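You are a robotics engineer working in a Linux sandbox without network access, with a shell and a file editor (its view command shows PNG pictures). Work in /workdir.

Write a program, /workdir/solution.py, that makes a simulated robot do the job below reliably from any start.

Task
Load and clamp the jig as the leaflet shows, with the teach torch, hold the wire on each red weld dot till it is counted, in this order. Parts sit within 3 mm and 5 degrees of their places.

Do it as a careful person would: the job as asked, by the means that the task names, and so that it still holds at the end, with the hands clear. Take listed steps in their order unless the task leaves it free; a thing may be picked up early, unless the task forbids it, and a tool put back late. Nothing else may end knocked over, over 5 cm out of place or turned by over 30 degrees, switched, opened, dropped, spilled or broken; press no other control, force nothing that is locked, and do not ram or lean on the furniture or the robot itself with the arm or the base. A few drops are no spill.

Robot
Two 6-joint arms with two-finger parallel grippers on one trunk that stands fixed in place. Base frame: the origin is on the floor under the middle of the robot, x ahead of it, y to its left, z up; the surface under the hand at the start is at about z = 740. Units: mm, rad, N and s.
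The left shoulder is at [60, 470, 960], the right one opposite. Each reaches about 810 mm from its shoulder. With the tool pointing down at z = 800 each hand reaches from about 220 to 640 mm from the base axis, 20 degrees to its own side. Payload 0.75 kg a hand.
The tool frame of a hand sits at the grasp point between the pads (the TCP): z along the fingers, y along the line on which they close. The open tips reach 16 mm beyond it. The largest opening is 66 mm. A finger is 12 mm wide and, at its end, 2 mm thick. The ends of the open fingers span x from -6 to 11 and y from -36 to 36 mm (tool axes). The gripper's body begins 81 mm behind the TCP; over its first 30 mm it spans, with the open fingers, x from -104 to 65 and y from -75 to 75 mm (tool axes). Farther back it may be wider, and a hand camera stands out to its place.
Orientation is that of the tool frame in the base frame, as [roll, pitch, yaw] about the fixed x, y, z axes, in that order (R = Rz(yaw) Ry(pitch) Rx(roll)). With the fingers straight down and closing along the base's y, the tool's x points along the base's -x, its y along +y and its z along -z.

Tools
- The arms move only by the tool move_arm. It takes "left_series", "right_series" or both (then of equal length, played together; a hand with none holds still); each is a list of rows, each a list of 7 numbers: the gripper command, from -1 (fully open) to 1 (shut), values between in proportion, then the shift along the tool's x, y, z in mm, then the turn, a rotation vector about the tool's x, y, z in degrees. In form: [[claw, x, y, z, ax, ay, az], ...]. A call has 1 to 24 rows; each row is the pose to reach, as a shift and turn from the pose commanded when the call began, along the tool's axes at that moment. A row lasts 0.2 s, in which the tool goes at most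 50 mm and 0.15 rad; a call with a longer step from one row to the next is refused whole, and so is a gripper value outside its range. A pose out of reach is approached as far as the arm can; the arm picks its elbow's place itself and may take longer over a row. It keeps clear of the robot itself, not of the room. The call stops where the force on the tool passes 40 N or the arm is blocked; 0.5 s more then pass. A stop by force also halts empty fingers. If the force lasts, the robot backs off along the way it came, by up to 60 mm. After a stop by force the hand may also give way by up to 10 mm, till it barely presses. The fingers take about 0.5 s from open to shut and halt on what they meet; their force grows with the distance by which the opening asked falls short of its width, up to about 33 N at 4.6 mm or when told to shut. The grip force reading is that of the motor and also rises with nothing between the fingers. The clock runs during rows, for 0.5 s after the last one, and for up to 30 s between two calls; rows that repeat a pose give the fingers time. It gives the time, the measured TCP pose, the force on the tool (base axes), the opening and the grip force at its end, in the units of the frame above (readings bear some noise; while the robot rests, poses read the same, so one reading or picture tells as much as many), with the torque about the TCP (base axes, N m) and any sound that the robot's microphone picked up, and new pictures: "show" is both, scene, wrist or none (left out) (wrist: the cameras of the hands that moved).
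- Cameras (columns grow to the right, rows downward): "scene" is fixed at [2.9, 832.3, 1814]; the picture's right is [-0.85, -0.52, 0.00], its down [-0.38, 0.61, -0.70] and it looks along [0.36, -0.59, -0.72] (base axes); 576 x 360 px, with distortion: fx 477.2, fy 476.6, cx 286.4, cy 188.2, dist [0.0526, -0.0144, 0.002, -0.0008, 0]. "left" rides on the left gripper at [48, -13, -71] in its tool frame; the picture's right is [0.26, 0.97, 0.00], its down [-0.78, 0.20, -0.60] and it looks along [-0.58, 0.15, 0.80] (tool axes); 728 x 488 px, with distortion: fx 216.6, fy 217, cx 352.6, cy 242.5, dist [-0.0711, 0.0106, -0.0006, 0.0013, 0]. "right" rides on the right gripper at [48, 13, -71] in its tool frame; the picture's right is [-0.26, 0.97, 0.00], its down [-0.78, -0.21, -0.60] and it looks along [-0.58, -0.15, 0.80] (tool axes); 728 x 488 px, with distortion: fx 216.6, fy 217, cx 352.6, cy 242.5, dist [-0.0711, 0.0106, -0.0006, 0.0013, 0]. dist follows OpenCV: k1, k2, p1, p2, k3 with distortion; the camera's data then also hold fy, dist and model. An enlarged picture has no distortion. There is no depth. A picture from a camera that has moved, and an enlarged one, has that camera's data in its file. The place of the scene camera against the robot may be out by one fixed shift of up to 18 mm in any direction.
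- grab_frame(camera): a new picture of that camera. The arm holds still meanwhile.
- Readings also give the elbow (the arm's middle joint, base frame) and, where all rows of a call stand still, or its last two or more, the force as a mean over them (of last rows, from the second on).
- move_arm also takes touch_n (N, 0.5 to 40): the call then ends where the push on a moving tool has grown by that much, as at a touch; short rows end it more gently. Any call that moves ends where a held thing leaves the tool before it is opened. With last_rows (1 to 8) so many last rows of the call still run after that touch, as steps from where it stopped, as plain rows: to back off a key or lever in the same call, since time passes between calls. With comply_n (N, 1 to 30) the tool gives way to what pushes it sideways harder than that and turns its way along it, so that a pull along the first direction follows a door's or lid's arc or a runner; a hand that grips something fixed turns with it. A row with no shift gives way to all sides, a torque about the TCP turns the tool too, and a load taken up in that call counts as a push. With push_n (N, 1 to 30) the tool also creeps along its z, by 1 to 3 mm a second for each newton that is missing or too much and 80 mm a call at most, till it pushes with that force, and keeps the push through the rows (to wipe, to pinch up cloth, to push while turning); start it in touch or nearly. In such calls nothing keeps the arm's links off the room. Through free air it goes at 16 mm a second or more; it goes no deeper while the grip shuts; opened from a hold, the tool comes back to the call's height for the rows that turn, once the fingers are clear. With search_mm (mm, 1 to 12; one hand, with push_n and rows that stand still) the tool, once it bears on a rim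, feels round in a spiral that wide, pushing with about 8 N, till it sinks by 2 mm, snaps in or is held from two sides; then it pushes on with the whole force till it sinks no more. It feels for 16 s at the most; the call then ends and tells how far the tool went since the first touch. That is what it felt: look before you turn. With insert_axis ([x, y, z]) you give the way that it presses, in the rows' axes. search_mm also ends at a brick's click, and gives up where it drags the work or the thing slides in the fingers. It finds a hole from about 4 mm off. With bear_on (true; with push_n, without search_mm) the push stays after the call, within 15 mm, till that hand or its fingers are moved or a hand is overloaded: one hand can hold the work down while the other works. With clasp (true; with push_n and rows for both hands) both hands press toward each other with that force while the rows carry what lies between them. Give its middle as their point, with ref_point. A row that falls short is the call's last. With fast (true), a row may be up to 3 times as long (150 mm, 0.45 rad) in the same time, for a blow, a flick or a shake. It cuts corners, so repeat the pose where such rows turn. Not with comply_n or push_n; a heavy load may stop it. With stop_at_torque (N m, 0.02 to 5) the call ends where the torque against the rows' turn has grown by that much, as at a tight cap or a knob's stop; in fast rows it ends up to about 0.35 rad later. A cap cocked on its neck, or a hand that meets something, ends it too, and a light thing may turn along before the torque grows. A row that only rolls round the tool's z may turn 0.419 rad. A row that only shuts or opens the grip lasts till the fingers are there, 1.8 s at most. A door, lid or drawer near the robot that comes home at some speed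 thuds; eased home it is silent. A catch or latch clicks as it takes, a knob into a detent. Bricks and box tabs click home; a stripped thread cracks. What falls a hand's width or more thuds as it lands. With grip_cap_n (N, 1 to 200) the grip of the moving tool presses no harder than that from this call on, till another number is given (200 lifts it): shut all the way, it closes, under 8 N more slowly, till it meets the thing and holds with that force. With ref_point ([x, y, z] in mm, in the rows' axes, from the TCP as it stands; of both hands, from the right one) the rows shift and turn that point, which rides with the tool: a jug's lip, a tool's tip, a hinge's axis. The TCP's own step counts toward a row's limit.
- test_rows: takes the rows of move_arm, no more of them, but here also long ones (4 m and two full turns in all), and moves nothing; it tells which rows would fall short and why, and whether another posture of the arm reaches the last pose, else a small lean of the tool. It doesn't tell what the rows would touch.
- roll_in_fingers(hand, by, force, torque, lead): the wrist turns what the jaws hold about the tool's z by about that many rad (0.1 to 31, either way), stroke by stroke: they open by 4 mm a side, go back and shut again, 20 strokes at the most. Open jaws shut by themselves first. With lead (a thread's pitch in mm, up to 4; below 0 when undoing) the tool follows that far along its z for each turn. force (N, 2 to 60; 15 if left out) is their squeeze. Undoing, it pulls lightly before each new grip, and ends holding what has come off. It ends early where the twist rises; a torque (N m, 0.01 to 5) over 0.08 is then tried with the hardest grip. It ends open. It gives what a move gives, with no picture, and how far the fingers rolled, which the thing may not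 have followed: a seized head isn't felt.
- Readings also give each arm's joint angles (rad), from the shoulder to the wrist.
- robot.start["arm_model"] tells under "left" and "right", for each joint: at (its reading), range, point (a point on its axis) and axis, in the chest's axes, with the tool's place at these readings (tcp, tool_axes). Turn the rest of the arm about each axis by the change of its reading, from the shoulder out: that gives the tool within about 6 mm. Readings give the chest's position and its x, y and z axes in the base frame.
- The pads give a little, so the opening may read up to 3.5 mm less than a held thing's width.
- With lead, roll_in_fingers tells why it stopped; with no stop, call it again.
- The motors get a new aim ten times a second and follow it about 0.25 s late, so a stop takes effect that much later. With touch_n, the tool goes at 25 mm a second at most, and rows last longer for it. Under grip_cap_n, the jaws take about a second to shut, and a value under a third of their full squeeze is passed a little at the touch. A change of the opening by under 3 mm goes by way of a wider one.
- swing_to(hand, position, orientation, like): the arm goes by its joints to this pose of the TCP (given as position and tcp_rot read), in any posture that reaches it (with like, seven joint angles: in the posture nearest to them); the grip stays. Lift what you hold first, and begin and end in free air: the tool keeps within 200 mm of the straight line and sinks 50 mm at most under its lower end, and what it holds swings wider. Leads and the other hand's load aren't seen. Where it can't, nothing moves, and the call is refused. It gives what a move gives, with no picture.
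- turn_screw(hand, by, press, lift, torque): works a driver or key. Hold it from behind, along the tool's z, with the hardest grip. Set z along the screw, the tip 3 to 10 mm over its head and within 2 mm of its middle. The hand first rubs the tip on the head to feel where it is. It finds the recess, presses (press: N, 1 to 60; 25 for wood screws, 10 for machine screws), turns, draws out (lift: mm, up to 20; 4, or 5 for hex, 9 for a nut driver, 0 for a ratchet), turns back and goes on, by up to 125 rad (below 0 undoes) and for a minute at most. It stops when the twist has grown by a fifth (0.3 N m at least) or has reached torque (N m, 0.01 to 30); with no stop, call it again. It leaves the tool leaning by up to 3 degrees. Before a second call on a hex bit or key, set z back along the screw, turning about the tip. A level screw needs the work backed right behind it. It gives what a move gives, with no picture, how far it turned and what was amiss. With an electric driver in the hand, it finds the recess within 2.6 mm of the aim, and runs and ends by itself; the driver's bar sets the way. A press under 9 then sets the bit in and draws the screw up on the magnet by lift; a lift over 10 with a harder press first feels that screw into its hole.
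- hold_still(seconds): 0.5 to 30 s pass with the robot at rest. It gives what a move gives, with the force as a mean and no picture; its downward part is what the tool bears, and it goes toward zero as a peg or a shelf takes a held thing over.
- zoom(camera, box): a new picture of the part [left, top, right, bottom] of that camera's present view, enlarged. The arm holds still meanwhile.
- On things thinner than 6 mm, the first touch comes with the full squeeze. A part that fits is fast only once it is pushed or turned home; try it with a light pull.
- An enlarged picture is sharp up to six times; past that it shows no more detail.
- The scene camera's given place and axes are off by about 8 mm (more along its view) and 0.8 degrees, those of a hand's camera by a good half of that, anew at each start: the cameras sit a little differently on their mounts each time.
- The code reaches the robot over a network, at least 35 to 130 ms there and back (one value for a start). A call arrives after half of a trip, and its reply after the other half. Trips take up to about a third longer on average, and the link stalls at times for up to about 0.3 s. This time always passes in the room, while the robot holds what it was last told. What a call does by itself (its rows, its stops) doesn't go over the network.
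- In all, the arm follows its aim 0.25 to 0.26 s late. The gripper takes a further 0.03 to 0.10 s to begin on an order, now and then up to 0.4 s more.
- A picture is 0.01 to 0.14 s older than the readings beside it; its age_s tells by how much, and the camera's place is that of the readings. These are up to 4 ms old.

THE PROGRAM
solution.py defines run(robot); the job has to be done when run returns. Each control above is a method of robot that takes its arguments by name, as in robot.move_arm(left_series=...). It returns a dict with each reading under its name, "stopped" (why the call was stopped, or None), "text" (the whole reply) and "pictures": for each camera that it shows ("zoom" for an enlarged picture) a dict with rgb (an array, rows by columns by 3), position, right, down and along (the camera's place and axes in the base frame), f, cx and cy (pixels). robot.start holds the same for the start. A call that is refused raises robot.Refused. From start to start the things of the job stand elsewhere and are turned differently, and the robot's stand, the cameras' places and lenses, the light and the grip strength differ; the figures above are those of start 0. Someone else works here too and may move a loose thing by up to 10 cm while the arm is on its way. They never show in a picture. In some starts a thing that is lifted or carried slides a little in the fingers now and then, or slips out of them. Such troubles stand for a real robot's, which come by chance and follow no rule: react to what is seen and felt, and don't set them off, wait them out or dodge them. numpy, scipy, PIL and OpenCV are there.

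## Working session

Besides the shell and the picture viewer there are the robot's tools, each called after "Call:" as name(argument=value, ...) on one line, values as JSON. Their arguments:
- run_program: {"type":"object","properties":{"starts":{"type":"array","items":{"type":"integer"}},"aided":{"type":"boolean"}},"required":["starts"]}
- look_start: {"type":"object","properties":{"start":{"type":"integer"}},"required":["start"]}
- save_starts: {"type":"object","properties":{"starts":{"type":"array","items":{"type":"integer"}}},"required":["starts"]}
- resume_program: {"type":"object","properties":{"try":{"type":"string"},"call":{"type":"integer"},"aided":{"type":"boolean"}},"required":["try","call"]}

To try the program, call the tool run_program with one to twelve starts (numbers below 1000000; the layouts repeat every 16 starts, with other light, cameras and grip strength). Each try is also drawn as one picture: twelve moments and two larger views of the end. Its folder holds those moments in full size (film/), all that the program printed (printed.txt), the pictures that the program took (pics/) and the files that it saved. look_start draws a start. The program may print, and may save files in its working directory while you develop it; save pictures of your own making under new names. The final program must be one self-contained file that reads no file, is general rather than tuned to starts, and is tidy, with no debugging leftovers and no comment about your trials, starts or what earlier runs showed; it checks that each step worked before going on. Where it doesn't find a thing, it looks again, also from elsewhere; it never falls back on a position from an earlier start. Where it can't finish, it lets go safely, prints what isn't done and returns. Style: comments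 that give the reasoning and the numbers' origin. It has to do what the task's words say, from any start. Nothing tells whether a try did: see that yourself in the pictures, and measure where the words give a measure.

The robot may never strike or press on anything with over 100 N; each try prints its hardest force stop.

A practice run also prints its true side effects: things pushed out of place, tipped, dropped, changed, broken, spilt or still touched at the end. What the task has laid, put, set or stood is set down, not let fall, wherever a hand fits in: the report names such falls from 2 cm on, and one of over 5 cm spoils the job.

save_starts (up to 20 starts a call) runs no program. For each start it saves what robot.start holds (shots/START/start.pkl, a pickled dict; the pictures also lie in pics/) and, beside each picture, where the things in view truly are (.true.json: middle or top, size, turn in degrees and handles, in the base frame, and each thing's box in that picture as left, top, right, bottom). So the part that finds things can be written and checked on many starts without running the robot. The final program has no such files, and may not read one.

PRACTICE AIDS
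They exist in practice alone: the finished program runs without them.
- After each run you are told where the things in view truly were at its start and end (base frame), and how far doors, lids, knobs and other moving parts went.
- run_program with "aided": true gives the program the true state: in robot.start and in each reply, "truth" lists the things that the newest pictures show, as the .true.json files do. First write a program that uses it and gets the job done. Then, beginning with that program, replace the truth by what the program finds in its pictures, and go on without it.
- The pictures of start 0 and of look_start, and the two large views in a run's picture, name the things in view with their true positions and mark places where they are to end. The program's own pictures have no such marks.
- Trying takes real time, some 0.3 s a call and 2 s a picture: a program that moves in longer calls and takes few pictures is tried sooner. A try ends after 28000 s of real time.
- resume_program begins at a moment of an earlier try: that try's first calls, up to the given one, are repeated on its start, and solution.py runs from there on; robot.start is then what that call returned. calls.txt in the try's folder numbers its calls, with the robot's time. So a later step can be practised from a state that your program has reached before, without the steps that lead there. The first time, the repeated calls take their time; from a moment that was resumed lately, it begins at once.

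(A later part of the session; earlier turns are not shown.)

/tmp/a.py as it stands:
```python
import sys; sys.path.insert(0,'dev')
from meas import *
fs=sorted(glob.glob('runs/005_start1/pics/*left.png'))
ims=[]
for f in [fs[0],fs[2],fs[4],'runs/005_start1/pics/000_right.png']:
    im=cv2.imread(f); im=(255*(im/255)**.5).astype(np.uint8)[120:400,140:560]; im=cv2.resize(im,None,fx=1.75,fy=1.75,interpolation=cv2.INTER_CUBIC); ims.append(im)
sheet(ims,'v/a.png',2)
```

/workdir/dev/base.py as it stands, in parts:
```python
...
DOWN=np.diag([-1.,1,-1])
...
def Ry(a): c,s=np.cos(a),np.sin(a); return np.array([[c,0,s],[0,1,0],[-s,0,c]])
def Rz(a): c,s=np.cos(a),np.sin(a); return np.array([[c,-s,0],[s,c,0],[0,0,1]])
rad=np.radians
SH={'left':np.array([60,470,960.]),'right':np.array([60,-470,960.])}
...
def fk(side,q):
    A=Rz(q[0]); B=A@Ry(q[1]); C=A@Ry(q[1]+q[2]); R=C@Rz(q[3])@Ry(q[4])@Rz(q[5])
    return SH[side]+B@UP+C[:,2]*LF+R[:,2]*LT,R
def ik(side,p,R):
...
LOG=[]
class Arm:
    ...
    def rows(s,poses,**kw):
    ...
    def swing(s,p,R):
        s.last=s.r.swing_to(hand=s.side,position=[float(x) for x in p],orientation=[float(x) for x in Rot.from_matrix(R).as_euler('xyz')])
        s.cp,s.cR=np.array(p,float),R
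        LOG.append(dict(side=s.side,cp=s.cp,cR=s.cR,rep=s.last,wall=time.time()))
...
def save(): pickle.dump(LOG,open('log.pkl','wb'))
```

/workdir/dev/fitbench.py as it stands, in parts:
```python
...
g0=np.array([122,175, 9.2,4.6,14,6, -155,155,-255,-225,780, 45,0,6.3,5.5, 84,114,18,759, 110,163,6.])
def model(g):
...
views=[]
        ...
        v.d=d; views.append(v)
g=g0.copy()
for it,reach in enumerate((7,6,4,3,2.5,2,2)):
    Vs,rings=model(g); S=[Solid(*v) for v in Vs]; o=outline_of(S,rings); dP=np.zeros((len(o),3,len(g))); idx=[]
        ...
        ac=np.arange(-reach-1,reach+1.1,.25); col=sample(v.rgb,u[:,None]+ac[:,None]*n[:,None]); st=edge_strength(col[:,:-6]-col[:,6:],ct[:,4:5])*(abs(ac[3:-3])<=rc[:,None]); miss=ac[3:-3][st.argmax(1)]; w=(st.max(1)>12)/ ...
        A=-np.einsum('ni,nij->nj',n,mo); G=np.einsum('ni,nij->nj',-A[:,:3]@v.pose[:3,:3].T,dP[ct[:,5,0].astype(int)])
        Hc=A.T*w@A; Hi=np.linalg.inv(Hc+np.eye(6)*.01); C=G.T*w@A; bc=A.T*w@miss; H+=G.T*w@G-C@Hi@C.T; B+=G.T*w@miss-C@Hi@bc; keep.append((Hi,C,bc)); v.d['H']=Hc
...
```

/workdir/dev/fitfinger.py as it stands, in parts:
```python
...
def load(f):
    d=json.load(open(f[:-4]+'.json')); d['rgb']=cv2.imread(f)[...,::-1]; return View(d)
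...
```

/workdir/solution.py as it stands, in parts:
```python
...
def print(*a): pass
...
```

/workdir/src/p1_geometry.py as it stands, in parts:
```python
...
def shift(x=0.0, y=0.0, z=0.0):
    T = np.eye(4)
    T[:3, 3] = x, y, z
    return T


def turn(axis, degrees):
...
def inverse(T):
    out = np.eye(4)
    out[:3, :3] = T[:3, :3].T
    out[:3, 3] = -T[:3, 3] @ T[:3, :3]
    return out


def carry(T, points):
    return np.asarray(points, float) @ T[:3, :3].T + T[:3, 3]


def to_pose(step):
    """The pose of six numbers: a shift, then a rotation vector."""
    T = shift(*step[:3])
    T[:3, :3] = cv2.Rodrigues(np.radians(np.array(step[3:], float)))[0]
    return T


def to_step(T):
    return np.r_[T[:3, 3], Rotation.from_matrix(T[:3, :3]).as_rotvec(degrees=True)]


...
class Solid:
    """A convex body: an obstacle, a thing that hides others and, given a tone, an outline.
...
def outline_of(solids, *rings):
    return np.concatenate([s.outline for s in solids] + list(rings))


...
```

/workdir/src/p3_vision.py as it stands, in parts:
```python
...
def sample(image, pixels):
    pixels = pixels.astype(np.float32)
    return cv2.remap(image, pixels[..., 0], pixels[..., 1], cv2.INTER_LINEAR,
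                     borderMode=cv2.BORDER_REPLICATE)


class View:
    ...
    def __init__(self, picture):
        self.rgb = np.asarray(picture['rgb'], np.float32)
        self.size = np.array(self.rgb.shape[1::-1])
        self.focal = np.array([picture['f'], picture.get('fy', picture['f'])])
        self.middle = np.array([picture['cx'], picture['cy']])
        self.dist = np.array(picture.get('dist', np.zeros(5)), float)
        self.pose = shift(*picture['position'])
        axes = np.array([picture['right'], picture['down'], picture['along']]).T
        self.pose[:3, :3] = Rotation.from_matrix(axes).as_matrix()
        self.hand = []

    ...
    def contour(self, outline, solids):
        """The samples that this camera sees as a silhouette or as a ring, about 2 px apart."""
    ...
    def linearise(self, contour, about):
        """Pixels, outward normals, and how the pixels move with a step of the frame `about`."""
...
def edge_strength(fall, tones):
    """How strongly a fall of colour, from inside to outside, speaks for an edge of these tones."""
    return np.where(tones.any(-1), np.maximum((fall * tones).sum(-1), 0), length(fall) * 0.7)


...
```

View /workdir/v/a.png

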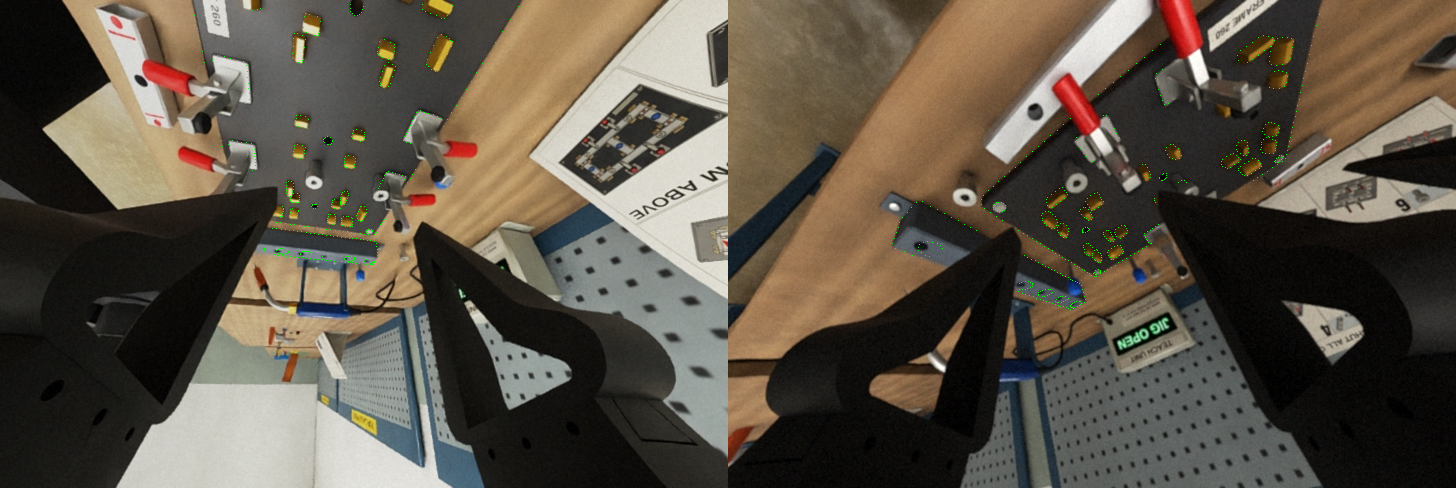

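```bash
cd /workdir; sed -i 's/^g0=np.array(\[122.*/g0=np.array([121.1,174, 8.8,4.7,13.6,5.6, -164,144,-252.2,-217.2,779.2, 45,-10,6,5, 84.7,111.2,17.3,762, 107.9,161.8,6.4])/; s/(7,6,4,3,2.5,2,2)/(4,3,2.5,2,2,2,2,2,2,2)/' dev/fitbench.py; python3 dev/fitbench.py | tail -1; cat > dev/fitarm.py <<'E'
from fitfinger import *
P=pickle.load(open('dev/poses2.pkl','rb'))
import base
def chain(q):
    q=np.degrees(q); A=turn('z',q[0]); B=A@turn('y',q[1]); C=B@shift(59.55,0,300)@turn('y',q[2]); D=C@shift(z=200)@turn('z',q[3]); E=D@shift(z=100)@turn('y',q[4]); F=E@shift(z=104.7)@turn('z',q[5])
    return [A,B,C,D,E,F,F@shift(z=95)]
def torque(q):
    Fs=chain(q); ms=[(1,.8,(20,0,200)),(2,.32,(0,0,105)),(3,.41,(0,0,51)),(4,.12,(0,0,50)),(5,.6,(-15,0,-10))]
    return np.array([sum(np.cross(carry(Fs[k],c)-Fs[j][:3,3],(0,0,-9.81e-3*m))@Fs[j][:3,[2,1,1,2,1,2][j]] for k,m,c in ms if k>=j) for j in range(6)])
def run(sig,noise,show=False):
    allr=[]; X=[]
    for (s,side),ds in P.items():
        for d in ds:
            q=base.ik(side,d['tp'],d['tR']); d['qq']=d['q'] if q is None else q; d['tau']=torque(d['qq']); e=np.degrees(d['qq']-d['qc'])-[.04,1.3,.3,0,-.07,-.1]; d['dir']=-np.clip(e/[.12,1.2,.45,.2,.3,.25],-1,1)
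        def pred(x,d): return shift(*(base.SH[side]-d['J']))@to_pose(x[:6])@chain(d['qq']+np.radians(x[6:12]+x[12:18]*d['tau']+x[18:24]*d['dir']+x[30:36]*(d['qq']-[0,.3,1.5,0,1,0])))[-1]
        def err(x,d): return to_step(inverse(d['C'])@pred(x,d)@d['M']@to_pose(x[24:30]))
        W=[np.linalg.cholesky(np.linalg.inv(np.linalg.inv(d['H'])+np.diag(np.array(noise)**2))).T for d in ds]
        r=least_squares(lambda z:np.concatenate([z]+[w@err(z*sig,d) for w,d in zip(W,ds)]),np.zeros(36),loss='soft_l1',f_scale=2); x=r.x*sig; X.append(np.r_[x,r.cost])
        for d in ds:
            T=d['C']@inverse(d['M']@to_pose(x[24:30])); Tp=pred(x,d); A=turn('z',np.degrees(d['qq'][0]))[:3,:3].T
            allr.append(np.r_[A@(T-Tp)[:3,3],A@to_step(T@inverse(Tp))[3:]])
    X=np.array(X); print('cost',X[:,-1].sum().round(),'rms',np.std(allr,0),'mad',1.48*np.median(np.abs(allr),0))
    if show:
        for n,i in zip(('base','off','flex','lash','mount','gain'),range(0,36,6)): print(n,X[:,i:i+6].mean(0),X[:,i:i+6].std(0))
    return X
z=[1e-3]*6; n=[.3,.3,.3,.08,.08,.08]
run(np.r_[z,[2]*6,z,z,[1,1,1,.3,.3,.3],z],n)
run(np.r_[z,[2]*6,[0.001,.3,.5,2,2,4],z,[1,1,1,.3,.3,.3],z],n,True)
run(np.r_[z,[2]*6,[0.001,.3,.5,2,2,4],[.3]*6,[1,1,1,.3,.3,.3],z],n,True)
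X=run(np.r_[[10,10,10,.5,.5,.01],[2]*6,[0.001,.3,.5,2,2,4],[.3]*6,[2,2,2,1,1,1],[1]*6],n,True)
E
time python3 dev/fitarm.py
```

```text
[ 121.1   174.05    8.81    4.73   13.57    5.5  -163.97  143.34 -251.69 -217.11  779.96   45.04   -9.85    5.97    4.96   85.44  111.21   17.38  761.43  107.83  161.79    6.47]
cost 757.0 rms [0.814 0.871 1.049 0.185 0.173 0.1  ] mad [0.7   0.613 0.731 0.159 0.151 0.08 ]
cost 659.0 rms [0.75  0.868 0.76  0.177 0.187 0.096] mad [0.528 0.689 0.582 0.144 0.151 0.081]
base [ 0.  0. -0. -0.  0.  0.] [0. 0. 0. 0. 0. 0.]
off [ 0.169  0.427 -1.056 -0.338  1.111 -0.768] [0.814 0.498 0.781 1.931 0.997 3.448]
flex [ 0.    -0.049  0.216 -0.173  0.033 -0.773] [0.    0.033 0.197 0.304 0.478 1.447]
lash [-0.  0. -0.  0.  0.  0.] [0. 0. 0. 0. 0. 0.]
mount [ 0.54   0.07   0.838  0.084 -0.007 -0.06 ] [0.434 0.602 0.938 0.096 0.116 0.071]
gain [-0. -0. -0.  0.  0. -0.] [0. 0. 0. 0. 0. 0.]
cost 624.0 rms [0.735 0.812 0.756 0.172 0.178 0.102] mad [0.556 0.611 0.513 0.135 0.146 0.086]
base [ 0.  0. -0. -0.  0.  0.] [0. 0. 0. 0. 0. 0.]
off [ 0.178  0.442 -0.986 -0.356  1.117 -0.755] [0.816 0.514 0.828 1.943 1.011 3.453]
flex [ 0.    -0.049  0.193 -0.27  -0.084 -0.434] [0.    0.033 0.215 0.395 0.448 1.733]
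lash [-0.018  0.008 -0.    -0.012 -0.006 -0.009] [0.031 0.027 0.031 0.046 0.07  0.05 ]
mount [ 0.533  0.089  0.697  0.094 -0.004 -0.057] [0.473 0.575 0.832 0.099 0.114 0.072]
gain [-0. -0. -0.  0. -0. -0.] [0. 0. 0. 0. 0. 0.]
cost 248.0 rms [0.376 0.479 0.45  0.123 0.101 0.057] mad [0.302 0.362 0.331 0.086 0.089 0.057]
base [ 4.248  0.832 -3.44  -0.018  0.04   0.   ] [3.211 1.248 1.555 0.225 0.365 0.   ]
off [ 0.013 -0.632  0.585 -0.18   1.243 -0.809] [0.592 1.645 0.602 1.834 0.96  2.877]
flex [-0.     0.031 -0.1    0.264 -0.152 -1.338] [0.    0.237 0.221 0.645 0.426 1.649]
lash [ 0.    -0.015  0.003 -0.003  0.014  0.008] [0.014 0.017 0.026 0.032 0.048 0.037]
mount [ 0.085  0.82  -0.435  0.023  0.097 -0.074] [0.448 0.571 0.791 0.12  0.279 0.322]
gain [ 0.073 -0.339 -0.287  0.156 -0.127 -0.011] [0.09  1.303 0.141 0.199 0.134 0.045]
real	0m19.200s
user	0m19.313s
sys	0m0.028s
```

```bash
cd /workdir
cat > /tmp/b.py <<'E'
src=open('dev/fitbench.py').read().split("g=g0.copy()")[0]
import sys; sys.path.insert(0,'dev')
exec(src)
Vs,rings=model(g0); S=[Solid(*v) for v in Vs]; o=outline_of(S,rings)
P2=pickle.load(open('dev/poses2.pkl','rb'))
for v,d in zip(views,[d for ds in P2.values() for d in ds]): v.pose=d['C']
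for ci in range(8):
    vs=views[ci*14:ci*14+14]; tot=np.zeros(4)
    for it in range(12):
        H=np.diag([.01,.01,.01,100]); B=np.zeros(4); keep=[]; ms=[]
        for v in vs:
            ct=v.contour(o,S+extra); u,n,mo=v.linearise(ct,v.pose)
            ac=np.arange(-3,3.1,.125); col=sample(v.rgb,u[:,None]+ac[:,None]*n[:,None]); st=edge_strength(col[:,:-12]-col[:,12:],ct[:,4:5]); cr=np.maximum(st-.75*st.max(1)[:,None],1e-9); miss=cr@ac[6:-6]/cr.sum(1); w=(st.max(1)>12)/(1+(miss/.7)**2)**2/.36
            A=-np.einsum('ni,nij->nj',n,mo); xy=(u-v.middle)/v.focal; G=np.c_[(n*xy).sum(1),n,(n*xy).sum(1)*(xy**2).sum(1)*217]
            Hc=A.T*w@A; Hi=np.linalg.inv(Hc+np.eye(6)*.01); C=G.T*w@A; bc=A.T*w@miss; H+=G.T*w@G-C@Hi@C.T; B+=G.T*w@miss-C@Hi@bc; keep.append((Hi,C,bc)); ms.append(np.median(abs(miss))); v.d['H']=Hc
        x=np.linalg.solve(H,B); tot+=x
        if it==0: m0=np.mean(ms)
        for v,(Hi,C,bc) in zip(vs,keep): v.pose=v.pose@to_pose(Hi@(bc-C.T@x)); v.focal=v.focal+x[0]; v.middle=v.middle+x[1:3]; v.dist=v.dist+[x[3],0,0,0,0]; v.d['C']=v.pose
    print(tot*[1,1,1,100],np.sqrt(np.diag(np.linalg.inv(H)))*[1,1,1,100],m0,np.mean(ms))
pickle.dump(P,open('dev/poses3.pkl','wb'))
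E
python3 /tmp/b.py; cat > /tmp/c.py <<'E'
import sys; sys.path.insert(0,'dev')
exec(open('dev/fitarm.py').read().split("z=[1e-3]")[0])
z=[1e-3]*6; n=[.3,.3,.3,.08,.08,.08]; fl=[0.001,.3,.5,2,2,4]
for f in ('poses2','poses3'):
    P=pickle.load(open(f'dev/{f}.pkl','rb'))
    run(np.r_[z,[2]*6,fl,z,[1,1,1,.3,.3,.3],z],n)
    X=run(np.r_[[10,10,10,.01,.01,.01],[2]*6,fl,z,[1,1,1,.3,.3,.3],z],n); print(X[:,[0,1,2,6,7,8,13,14,15,16]])
    run(np.r_[z,[2]*6,fl,z,[1,1,1,.3,.3,.3],[1]*6],n)
E
python3 /tmp/c.py
```

```text
[ 0.13 -0.89  0.46 -0.02] [0.2  0.11 0.27 0.04] 0.2723407223137798 0.2649831228580566
[-0.44 -0.96 -0.93 -0.07] [0.2  0.13 0.29 0.03] 0.31406439664696606 0.29475540640276837
[-0.15 -0.57 -0.11  0.05] [0.19 0.13 0.31 0.05] 0.3120124580563183 0.30121492342619227
[-0.63 -0.43 -1.15 -0.1 ] [0.18 0.13 0.28 0.04] 0.38629204936914185 0.3690440097953159
[ 0.27 -0.82  0.51 -0.  ] [0.24 0.14 0.32 0.04] 0.3190384579746038 0.30613083505353933
[-0.54 -0.86 -1.23 -0.07] [0.2  0.13 0.26 0.03] 0.3356072507473501 0.31821328053142484
[ 0.31 -0.63 -0.03 -0.  ] [0.2  0.12 0.27 0.04] 0.266239735048231 0.2634330100492101
[-0.86 -0.8  -1.13 -0.08] [0.23 0.12 0.28 0.03] 0.28410329780149096 0.2728021825519165
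cost 659.0 rms [0.75  0.868 0.76  0.177 0.187 0.096] mad [0.528 0.689 0.582 0.144 0.151 0.081]
cost 407.0 rms [0.472 0.562 0.69  0.132 0.135 0.074] mad [0.427 0.342 0.534 0.132 0.116 0.068]
[[-1.165  0.686 -2.45   0.148 -0.202 -0.372 -0.001  0.056 -0.16   0.1  ]
 [ 0.87   0.999 -4.124  0.116 -0.096 -1.748 -0.033  0.55  -0.367 -0.788]
 [10.33   2.715 -2.989  0.604  0.383 -2.078 -0.093  0.47   0.113 -0.272]
 [ 2.326  0.601 -3.281 -0.147 -0.531  0.34   0.019 -0.005 -0.507 -0.194]
 [ 7.731 -1.02   0.427 -1.11   0.251  0.191 -0.031  0.029  0.206 -0.177]
 [ 6.353  0.117 -3.41  -0.405 -0.753  0.123  0.037  0.05   0.134 -0.196]
 [ 4.327  3.322 -2.407  0.812 -0.198 -0.925 -0.021  0.182 -0.09   0.027]
 [ 1.363  1.474 -3.021  0.107 -0.274 -0.736 -0.01   0.209  0.135 -0.711]]
cost 592.0 rms [0.676 0.796 0.708 0.173 0.176 0.099] mad [0.472 0.523 0.502 0.142 0.142 0.082]
cost 683.0 rms [0.793 0.853 0.838 0.174 0.197 0.094] mad [0.552 0.737 0.668 0.136 0.195 0.077]
cost 414.0 rms [0.458 0.535 0.743 0.129 0.148 0.07 ] mad [0.387 0.399 0.643 0.097 0.141 0.066]
[[-0.944  0.128 -4.118  0.17  -0.398 -0.018  0.015 -0.048 -0.127 -0.055]
 [ 1.785  1.406 -5.388  0.138 -0.389 -2.261 -0.026  0.756 -0.254 -1.114]
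 [10.059  2.215 -3.204  0.607  0.482 -1.942 -0.099  0.414  0.067 -0.34 ]
 [ 3.059  0.776 -3.437 -0.197 -0.664  0.306  0.028  0.058 -0.47  -0.15 ]
 [ 7.806 -1.951 -0.696 -1.087  0.126  0.24  -0.029  0.036  0.157 -0.328]
 [ 6.23   0.127 -3.835 -0.463 -0.687 -0.579  0.02   0.262  0.493 -0.431]
 [ 4.294  2.753 -2.967  0.814 -0.233 -0.75  -0.02   0.129 -0.083 -0.007]
 [ 1.802  0.92  -2.556  0.179 -0.183 -1.072 -0.023  0.324  0.097 -0.832]]
cost 608.0 rms [0.735 0.772 0.779 0.169 0.192 0.1  ] mad [0.515 0.607 0.561 0.132 0.189 0.08 ]
```

```bash
cd /workdir; sed -i "s/self.middle = np.array(\[picture\['cx'\], picture\['cy'\]\])/self.middle = np.array([picture['cx'], picture['cy']]) - 0.5  # given from the pixel's corner/" src/p3_vision.py
cat dev/base.py - > solution.py <<'E'
def print(*a): pass
def run(robot):
    LOG.append(dict(side=None,rep=robot.start,wall=time.time()))
    R=Arm(robot,'right')
    R.swing([560,-300,950],Rz(.3)@Ry(-.3)@DOWN)
    q=ik('right',R.cp,R.cR)
    q=q+rad([1,2,2,1,1,1]); R.rows([fk('right',q)]*2)
    for d in [.04]*12+[.1]*8:
        q=q+rad(d); R.rows([fk('right',q)])
    q=q-rad([.15,2,.6,.2,.3,.3]); R.rows([fk('right',q)])
    for d in [-.1]*12:
        q=q+rad(d); R.rows([fk('right',q)])
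    # dither
    for k in range(6):
        q=q+rad(np.random.default_rng(k).normal(0,.15,6))
        R.rows([fk('right',q+rad([.16,1.2,.5,.2,.3,.25])*a) for a in (1.5,-1.4,1.3,-1.2,1.1,-1,.9,-.8,.7,-.6,.4,0)])
    LOG.append(None)
    for q3 in (.9,.75,.6,.5,.4,.33):
        q=np.array([.1,1.1-.3*q3,q3,0,1.1,0])
        R.swing(*fk('right',q))
        for n in (3,12):
          for a,b in ((1,1),(-1,-1),(-1,1),(1,-1)):
            q0=ik('right',R.cp,R.cR); q0=q if q0 is None else q0
            q=q+np.array([0,a*.04,b*.08,0,-.04*b,0])
            r=R.rows([fk('right',q0+(q-q0)*(k+1)/n) for k in range(n)]); LOG[-1]['tag']=(q3,n,a,b)
            if r['stopped']: R.swing(*fk('right',q))
    R.swing(*fk('right',[.1,1.1,.6,0,.5,0]))
    for q2 in (1.14,1.16,1.18,1.2,1.22): R.rows([fk('right',[.1,q2,.5,0,.5,0])]*2); LOG[-1]['tag']=q2
    save()
E
```

```text
(no output)
```

Call:
run_program(starts=[10], aided=true)

```text
start 10: the program ran to its end; ended at 162 s after 104 calls; force stops 5, the hardest at 40 N; side effects: none; picture: runs/007_start10/film.png
truly, at the start (base frame, mm): long frame rail middle [413.0, 328.0, 752.0], turned 176.0 degrees; long frame rail middle [500.0, 419.0, 752.0], turned -7.0 degrees; marked cross tube middle [582.0, 548.0, 752.0], turned 147.0 degrees; plain cross tube middle [379.0, 536.0, 752.0], turned -8.0 degrees; marked cross tube middle [290.0, 439.0, 752.0], turned 83.0 degrees; weld bush middle [575.0, 34.0, 749.0], turned 106.0 degrees; weld bush middle [483.0, 6.0, 774.0], turned -50.0 degrees; weld bush middle [486.0, 54.0, 774.0], turned 66.0 degrees; weld bush middle [495.0, 191.0, 774.0], turned -92.0 degrees; locating pin middle [541.0, -178.0, 769.0], turned -98.0 degrees; locating pin middle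 [597.0, 4.0, 769.0], turned -119.0 degrees; locating pin middle [625.0, -59.0, 769.0], turned 62.0 degrees; teach torch middle [445.0, -235.0, 816.0], turned -180.0 degrees; small weld jig middle [430.0, 110.0, 770.0], turned -90.0 degrees; first jig toggle clamp middle [308.0, 152.0, 795.0], turned to 100.0 degrees (shut 0.0, open 100.0); second jig toggle clamp middle [308.0, 68.0, 795.0], turned to 100.0 degrees (shut 0.0, open 100.0)
truly, at the end (base frame, mm): long frame rail middle [413.0, 328.0, 752.0], turned 176.0 degrees; long frame rail middle [500.0, 419.0, 752.0], turned -7.0 degrees; marked cross tube middle [582.0, 548.0, 752.0], turned 147.0 degrees; plain cross tube middle [379.0, 536.0, 752.0], turned -8.0 degrees; marked cross tube middle [290.0, 439.0, 752.0], turned 83.0 degrees; weld bush middle [575.0, 34.0, 749.0], turned 106.0 degrees; weld bush middle [483.0, 6.0, 774.0], turned -50.0 degrees; weld bush middle [486.0, 54.0, 774.0], turned 66.0 degrees; weld bush middle [495.0, 191.0, 774.0], turned -92.0 degrees; locating pin middle [541.0, -178.0, 769.0], turned -98.0 degrees; locating pin middle [597.0, 4.0, 769.0], turned -119.0 degrees; locating pin middle [625.0, -59.0, 769.0], turned 62.0 degrees; teach torch middle [445.0, -235.0, 816.0], turned -180.0 degrees; small weld jig middle [430.0, 110.0, 770.0], turned -90.0 degrees; teach torch cable middle [737.0, -321.0, 759.0]; first jig toggle clamp middle [308.0, 152.0, 795.0], turned to 100.0 degrees (shut 0.0, open 100.0)
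truly, parts that move: first jig toggle clamp turns from 0 (shut) to 100 (open) degrees: 100 at the start, 100 to 100 on the way, 100 at the end; second jig toggle clamp turns from 0 (shut) to 100 (open) degrees: 100 at the start, 100 to 100 on the way, 100 at the end
```

```bash
cd /workdir; cat dev/base.py - > /tmp/a.py <<'E'
L=pickle.load(open('runs/007_start10/log.pkl','rb')); k=L.index(None)
def qp(e): return ik('right',e['rep']['right_position'],Rot.from_euler('xyz',e['rep']['right_tcp_rot']).as_matrix())
np.set_printoptions(precision=2,linewidth=250)
Q=np.degrees([qp(e) for e in L[2:k]]); C=np.degrees([ik('right',e['cp'],e['cR']) for e in L[2:k]])
for j in (0,1,2,4): print(j,'dq',(np.diff(Q[:-6,j])*100).round().astype(int),'\n  lag',((Q-C)[:,j]*100).round().astype(int))
for e in L[k+1:]:
    if 'tag' in e:
        if isinstance(e['tag'],float): print(e['tag'],e['rep']['right_joint angles'][1:4],e['rep']['stopped'])
        else: print(*([e['tag'][0]] if e['tag'][1:]==(3,1,1) else []),round(np.linalg.norm(e['rep']['right_contact_force'])),'STOP' if e['rep']['stopped'] else '',end='\n' if e['tag'][1:]==(12,1,-1) else '| ')
    elif e['rep']['stopped']: print('(swing stop)',end='')
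E
python3 /tmp/a.py
```

```text
0 dq [  1   6   2   8   6  -3   1   0   0   3  10  -3   5   4  19  15  11   3  12  14   5 -11 -13  -6 -13 -17  -2  -8 -17 -16 -18  -2  -6] 
  lag [  2  -1   0  -2   2   5  -3  -6  -9 -13 -14  -7 -14 -19 -25 -17 -12 -11 -17 -15 -10   9   8   5  10   7   0   8  10   4  -2 -10  -2   3  -5 -15  -1  -7 -13 -17]
1 dq [  5   1   5   5   4  11   5  -1  -1   7  -5   0   5  30  -2   1   4  27   1   6  -2  -3  -5   1  -4  -1 -20  -5 -15  -5  -7 -21 -10] 
  lag [ 37  38  35  36  36  37  43  45  40  35  38  29  25  20  39  27  18  12  29  19  15 214 221 226 237 243 253 243 249 244 249 252 241 240 195 167 167 183 177 137]
2 dq [  3   2  -2  34   3   2  -6   4   5  -6  12  13  20   1   5  20  18   8   1   6 -45 -10 -27 -11  -2 -28  -5   1  -1  -5 -13   0  -1] 
  lag [15 13 12  6 36 35 33 23 23 24 14 22 31 40 31 26 36 44 42 33 29 44 44 27 27 35 16 21 33 41 47 43 53 62 71 49 28 26 32 85]
4 dq [ 15  -3  -3 -22   4  24   6  -3  -4  11  -7  -1  -1  59  -8   1  -5  43  -2   9  -4  -3  -2  -7  -5   0 -53  -8  -1  -1  -8 -56   0] 
  lag [ 12  23  16   9 -16 -17   4   6  -1  -9  -2 -13 -19 -30  19   1  -9 -24  10  -2  -3  23  29  37  40  45  55  12  14  24  33  35 -12  -2  -4   9   8  10  -6   5]
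0.9 6 | 17 | 28 | 25 | 7 | 4 | 27 | 24 
0.75 6 | 9 | 31 | 27 | 8 | 5 | 31 | 28 
0.6 6 | 9 | 35 | 31 | 17 | 30 | 35 | 28 
0.5 10 | 14 | 28 | 30 | 15 | 12 | 37 | 30 
0.4 20 | 13 | 34 | 27 | 27 | 9 | 34 | 27 
0.33 23 STOP| 9 | 29 | 21 | 3 STOP| 20 STOP| 33 | 22 
1.14 [1.134, 0.0, 0.539] None
1.16 [1.157, 0.0, 0.529] None
1.18 [1.161, 0.0, 0.536] stopped in row 2 (right hand): the force on the tool passed its limit at 40 N (the readings are from after the stop); the commanded pose is now the measured one
1.2 [1.161, 0.0, 0.552] None
1.22 [1.166, 0.0, 0.56] stopped in row 2 (right hand): the force on the tool passed its limit at 40 N (the readings are from after the stop); the commanded pose is now the measured one
```

```bash
cd /workdir && ls && ls src dev runs && cat src/p1_geometry.py
```

```text
dev
pics
runs
sheet.py
shots
solution.py
src
start0
v
dev:
base.py
cam.py
cams.pkl
fitarm.py
fitbench.py
fitfinger.py
fitjig.py
meas.py
poses.pkl
poses.py
poses2.pkl
poses3.pkl

runs:
002_start0
003_start0
004_start11
005_start1
005_start2
005_start27
005_start3
006_start2
006_start5
006_start7
006_start9
007_start10

src:
p1_geometry.py
p3_vision.py
"""Load and clamp the weld jig, then teach its four weld dots with the torch.

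The leaflet's order is: two rails, three cross tubes (marked ones at the ends, marks up),
three pins, four bushes, four clamps. The teach unit adds: wire on the dot, nozzle down, 1 s.

The arms' readings are degrees off, but the fits are half a millimetre. So all work is done in
the jig's frame: each hand picture is matched to a model of the jig, which calibrates the arm
as it goes, and each part is measured before it is gripped and again in the fingers.

Units are mm and degrees (joint angles: rad). A pose is a 4 x 4 matrix. The jig's frame has its
origin on the floor under the middle of the plate, x away from the robot, y along the rails.
"""
import copy
import itertools

import cv2
import numpy as np
from scipy.optimize import least_squares
from scipy.spatial import ConvexHull
from scipy.spatial.transform import Rotation


# ------------------------------------------------------------------ poses and solids

def shift(x=0.0, y=0.0, z=0.0):
    T = np.eye(4)
    T[:3, 3] = x, y, z
    return T


def turn(axis, degrees):
    i, j = {'x': (1, 2), 'y': (2, 0), 'z': (0, 1)}[axis]
    T = np.eye(4)
    T[i, i] = T[j, j] = np.cos(np.radians(degrees))
    T[j, i] = np.sin(np.radians(degrees))
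    T[i, j] = -T[j, i]
    return T


def inverse(T):
    out = np.eye(4)
    out[:3, :3] = T[:3, :3].T
    out[:3, 3] = -T[:3, 3] @ T[:3, :3]
    return out


def carry(T, points):
    return np.asarray(points, float) @ T[:3, :3].T + T[:3, 3]


def to_pose(step):
    """The pose of six numbers: a shift, then a rotation vector."""
    T = shift(*step[:3])
    T[:3, :3] = cv2.Rodrigues(np.radians(np.array(step[3:], float)))[0]
    return T


def to_step(T):
    return np.r_[T[:3, 3], Rotation.from_matrix(T[:3, :3]).as_rotvec(degrees=True)]


def length(v):
    return np.linalg.norm(v, axis=-1)


def unit(v):
    return v / (length(v)[..., None] + 1e-12)


def heading(v):
    return np.degrees(np.arctan2(v[1], v[0]))


# A tone weighs red, green and blue so that a material stands above what is around it.
# Bare metal mirrors its surroundings and has no tone: any change of colour may be its edge.
METAL = (0, 0, 0)
BRASS = (0.6, 0.6, -1.2)
DARK = (-0.8, -0.5, -0.2)
BLUE = (-0.8, -0.3, 1.1)
RED = (0.9, -1.3, 0.3)
SLATE = (-1.0, -0.2, 0.7)


class Solid:
    """A convex body: an obstacle, a thing that hides others and, given a tone, an outline.

    An outline is an array of samples along edges, each of five vectors: the point, the edge's
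    direction, the normals of the two faces that meet there, and the tone.
    """

    def __init__(self, corners, tone=None, spacing=4.0):
        self.corners = np.array(corners, float)
        hull = ConvexHull(self.corners)
        self.planes = np.unique(hull.equations.round(5) + 0.0, axis=0)
        self.centre = (self.corners.min(0) + self.corners.max(0)) / 2
        self.radius = length(self.corners - self.centre).max()
        samples = []
        for i, k in itertools.product(range(len(hull.simplices) if tone else 0), range(3)):
            j = hull.neighbors[i, k]
            one, other = hull.equations[[i, j], :3]
            if i < j and one @ other < 0.9999:
                a, b = self.corners[np.delete(hull.simplices[i], k)]
                n = max(1, round(length(b - a) / spacing))
                samples += [(a + (b - a) * (s + 0.5) / n, unit(b - a), one, other, tone)
                            for s in range(n)]
        self.outline = np.array(samples, float).reshape(-1, 5, 3)

    def moved(self, T):
        new = copy.copy(self)
        new.corners, new.centre = carry(T, self.corners), carry(T, self.centre)
        new.planes = self.planes @ inverse(T)
        new.outline = carry_outline(T, self.outline)
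        return new

    def distance(self, points):
        """Signed; too small beside corners, which errs on the safe side."""
        return (points @ self.planes[:, :3].T + self.planes[:, 3]).max(-1)

    def hides(self, points, eye):
        """Which points lie behind the body. It is shrunk a little so as not to hide itself."""
        rays, hidden = points - eye, np.zeros(len(points), bool)
        offset = self.centre - eye
        near = offset @ offset - (rays @ offset) ** 2 / (rays ** 2).sum(1) < self.radius ** 2
        rate = rays[near] @ self.planes[:, :3].T + 1e-9
        cross = -(self.planes @ np.r_[eye, 1] + 0.25) / rate
        hidden[near] = (np.where(rate < 0, cross, 0).max(1, initial=0)
                        < np.where(rate > 0, cross, 1).min(1, initial=1))
        return hidden


def carry_outline(T, outline):
    out = outline.copy()
    out[:, :4] = outline[:, :4] @ T[:3, :3].T
    out[:, 0] += T[:3, 3]
    return out


def outline_of(solids, *rings):
    return np.concatenate([s.outline for s in solids] + list(rings))


def box(xs, ys, zs, tone=None, spacing=4.0):
    return Solid(list(itertools.product(xs, ys, zs)), tone, spacing)


def circle(n):
    angles = np.arange(n) * 2 * np.pi / n
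    return np.c_[np.cos(angles), np.sin(angles), np.zeros(n)]


def turned(profile, tone=None):
    """A body of revolution about z, from (radius, z) pairs."""
    return Solid(np.concatenate([circle(20) * r + (0, 0, z) for r, z in profile]), tone, 2.5)


def ring(centre, radius, tone):
    """The outline of a hole or dot in a level face. Both normals point up and a hair outward."""
    out = circle(16)
    up = out * 0.01 + (0, 0, 1)
    return np.stack([out * radius + centre, np.cross((0, 0, 1), out), up, up, out * 0 + tone], 1)
```

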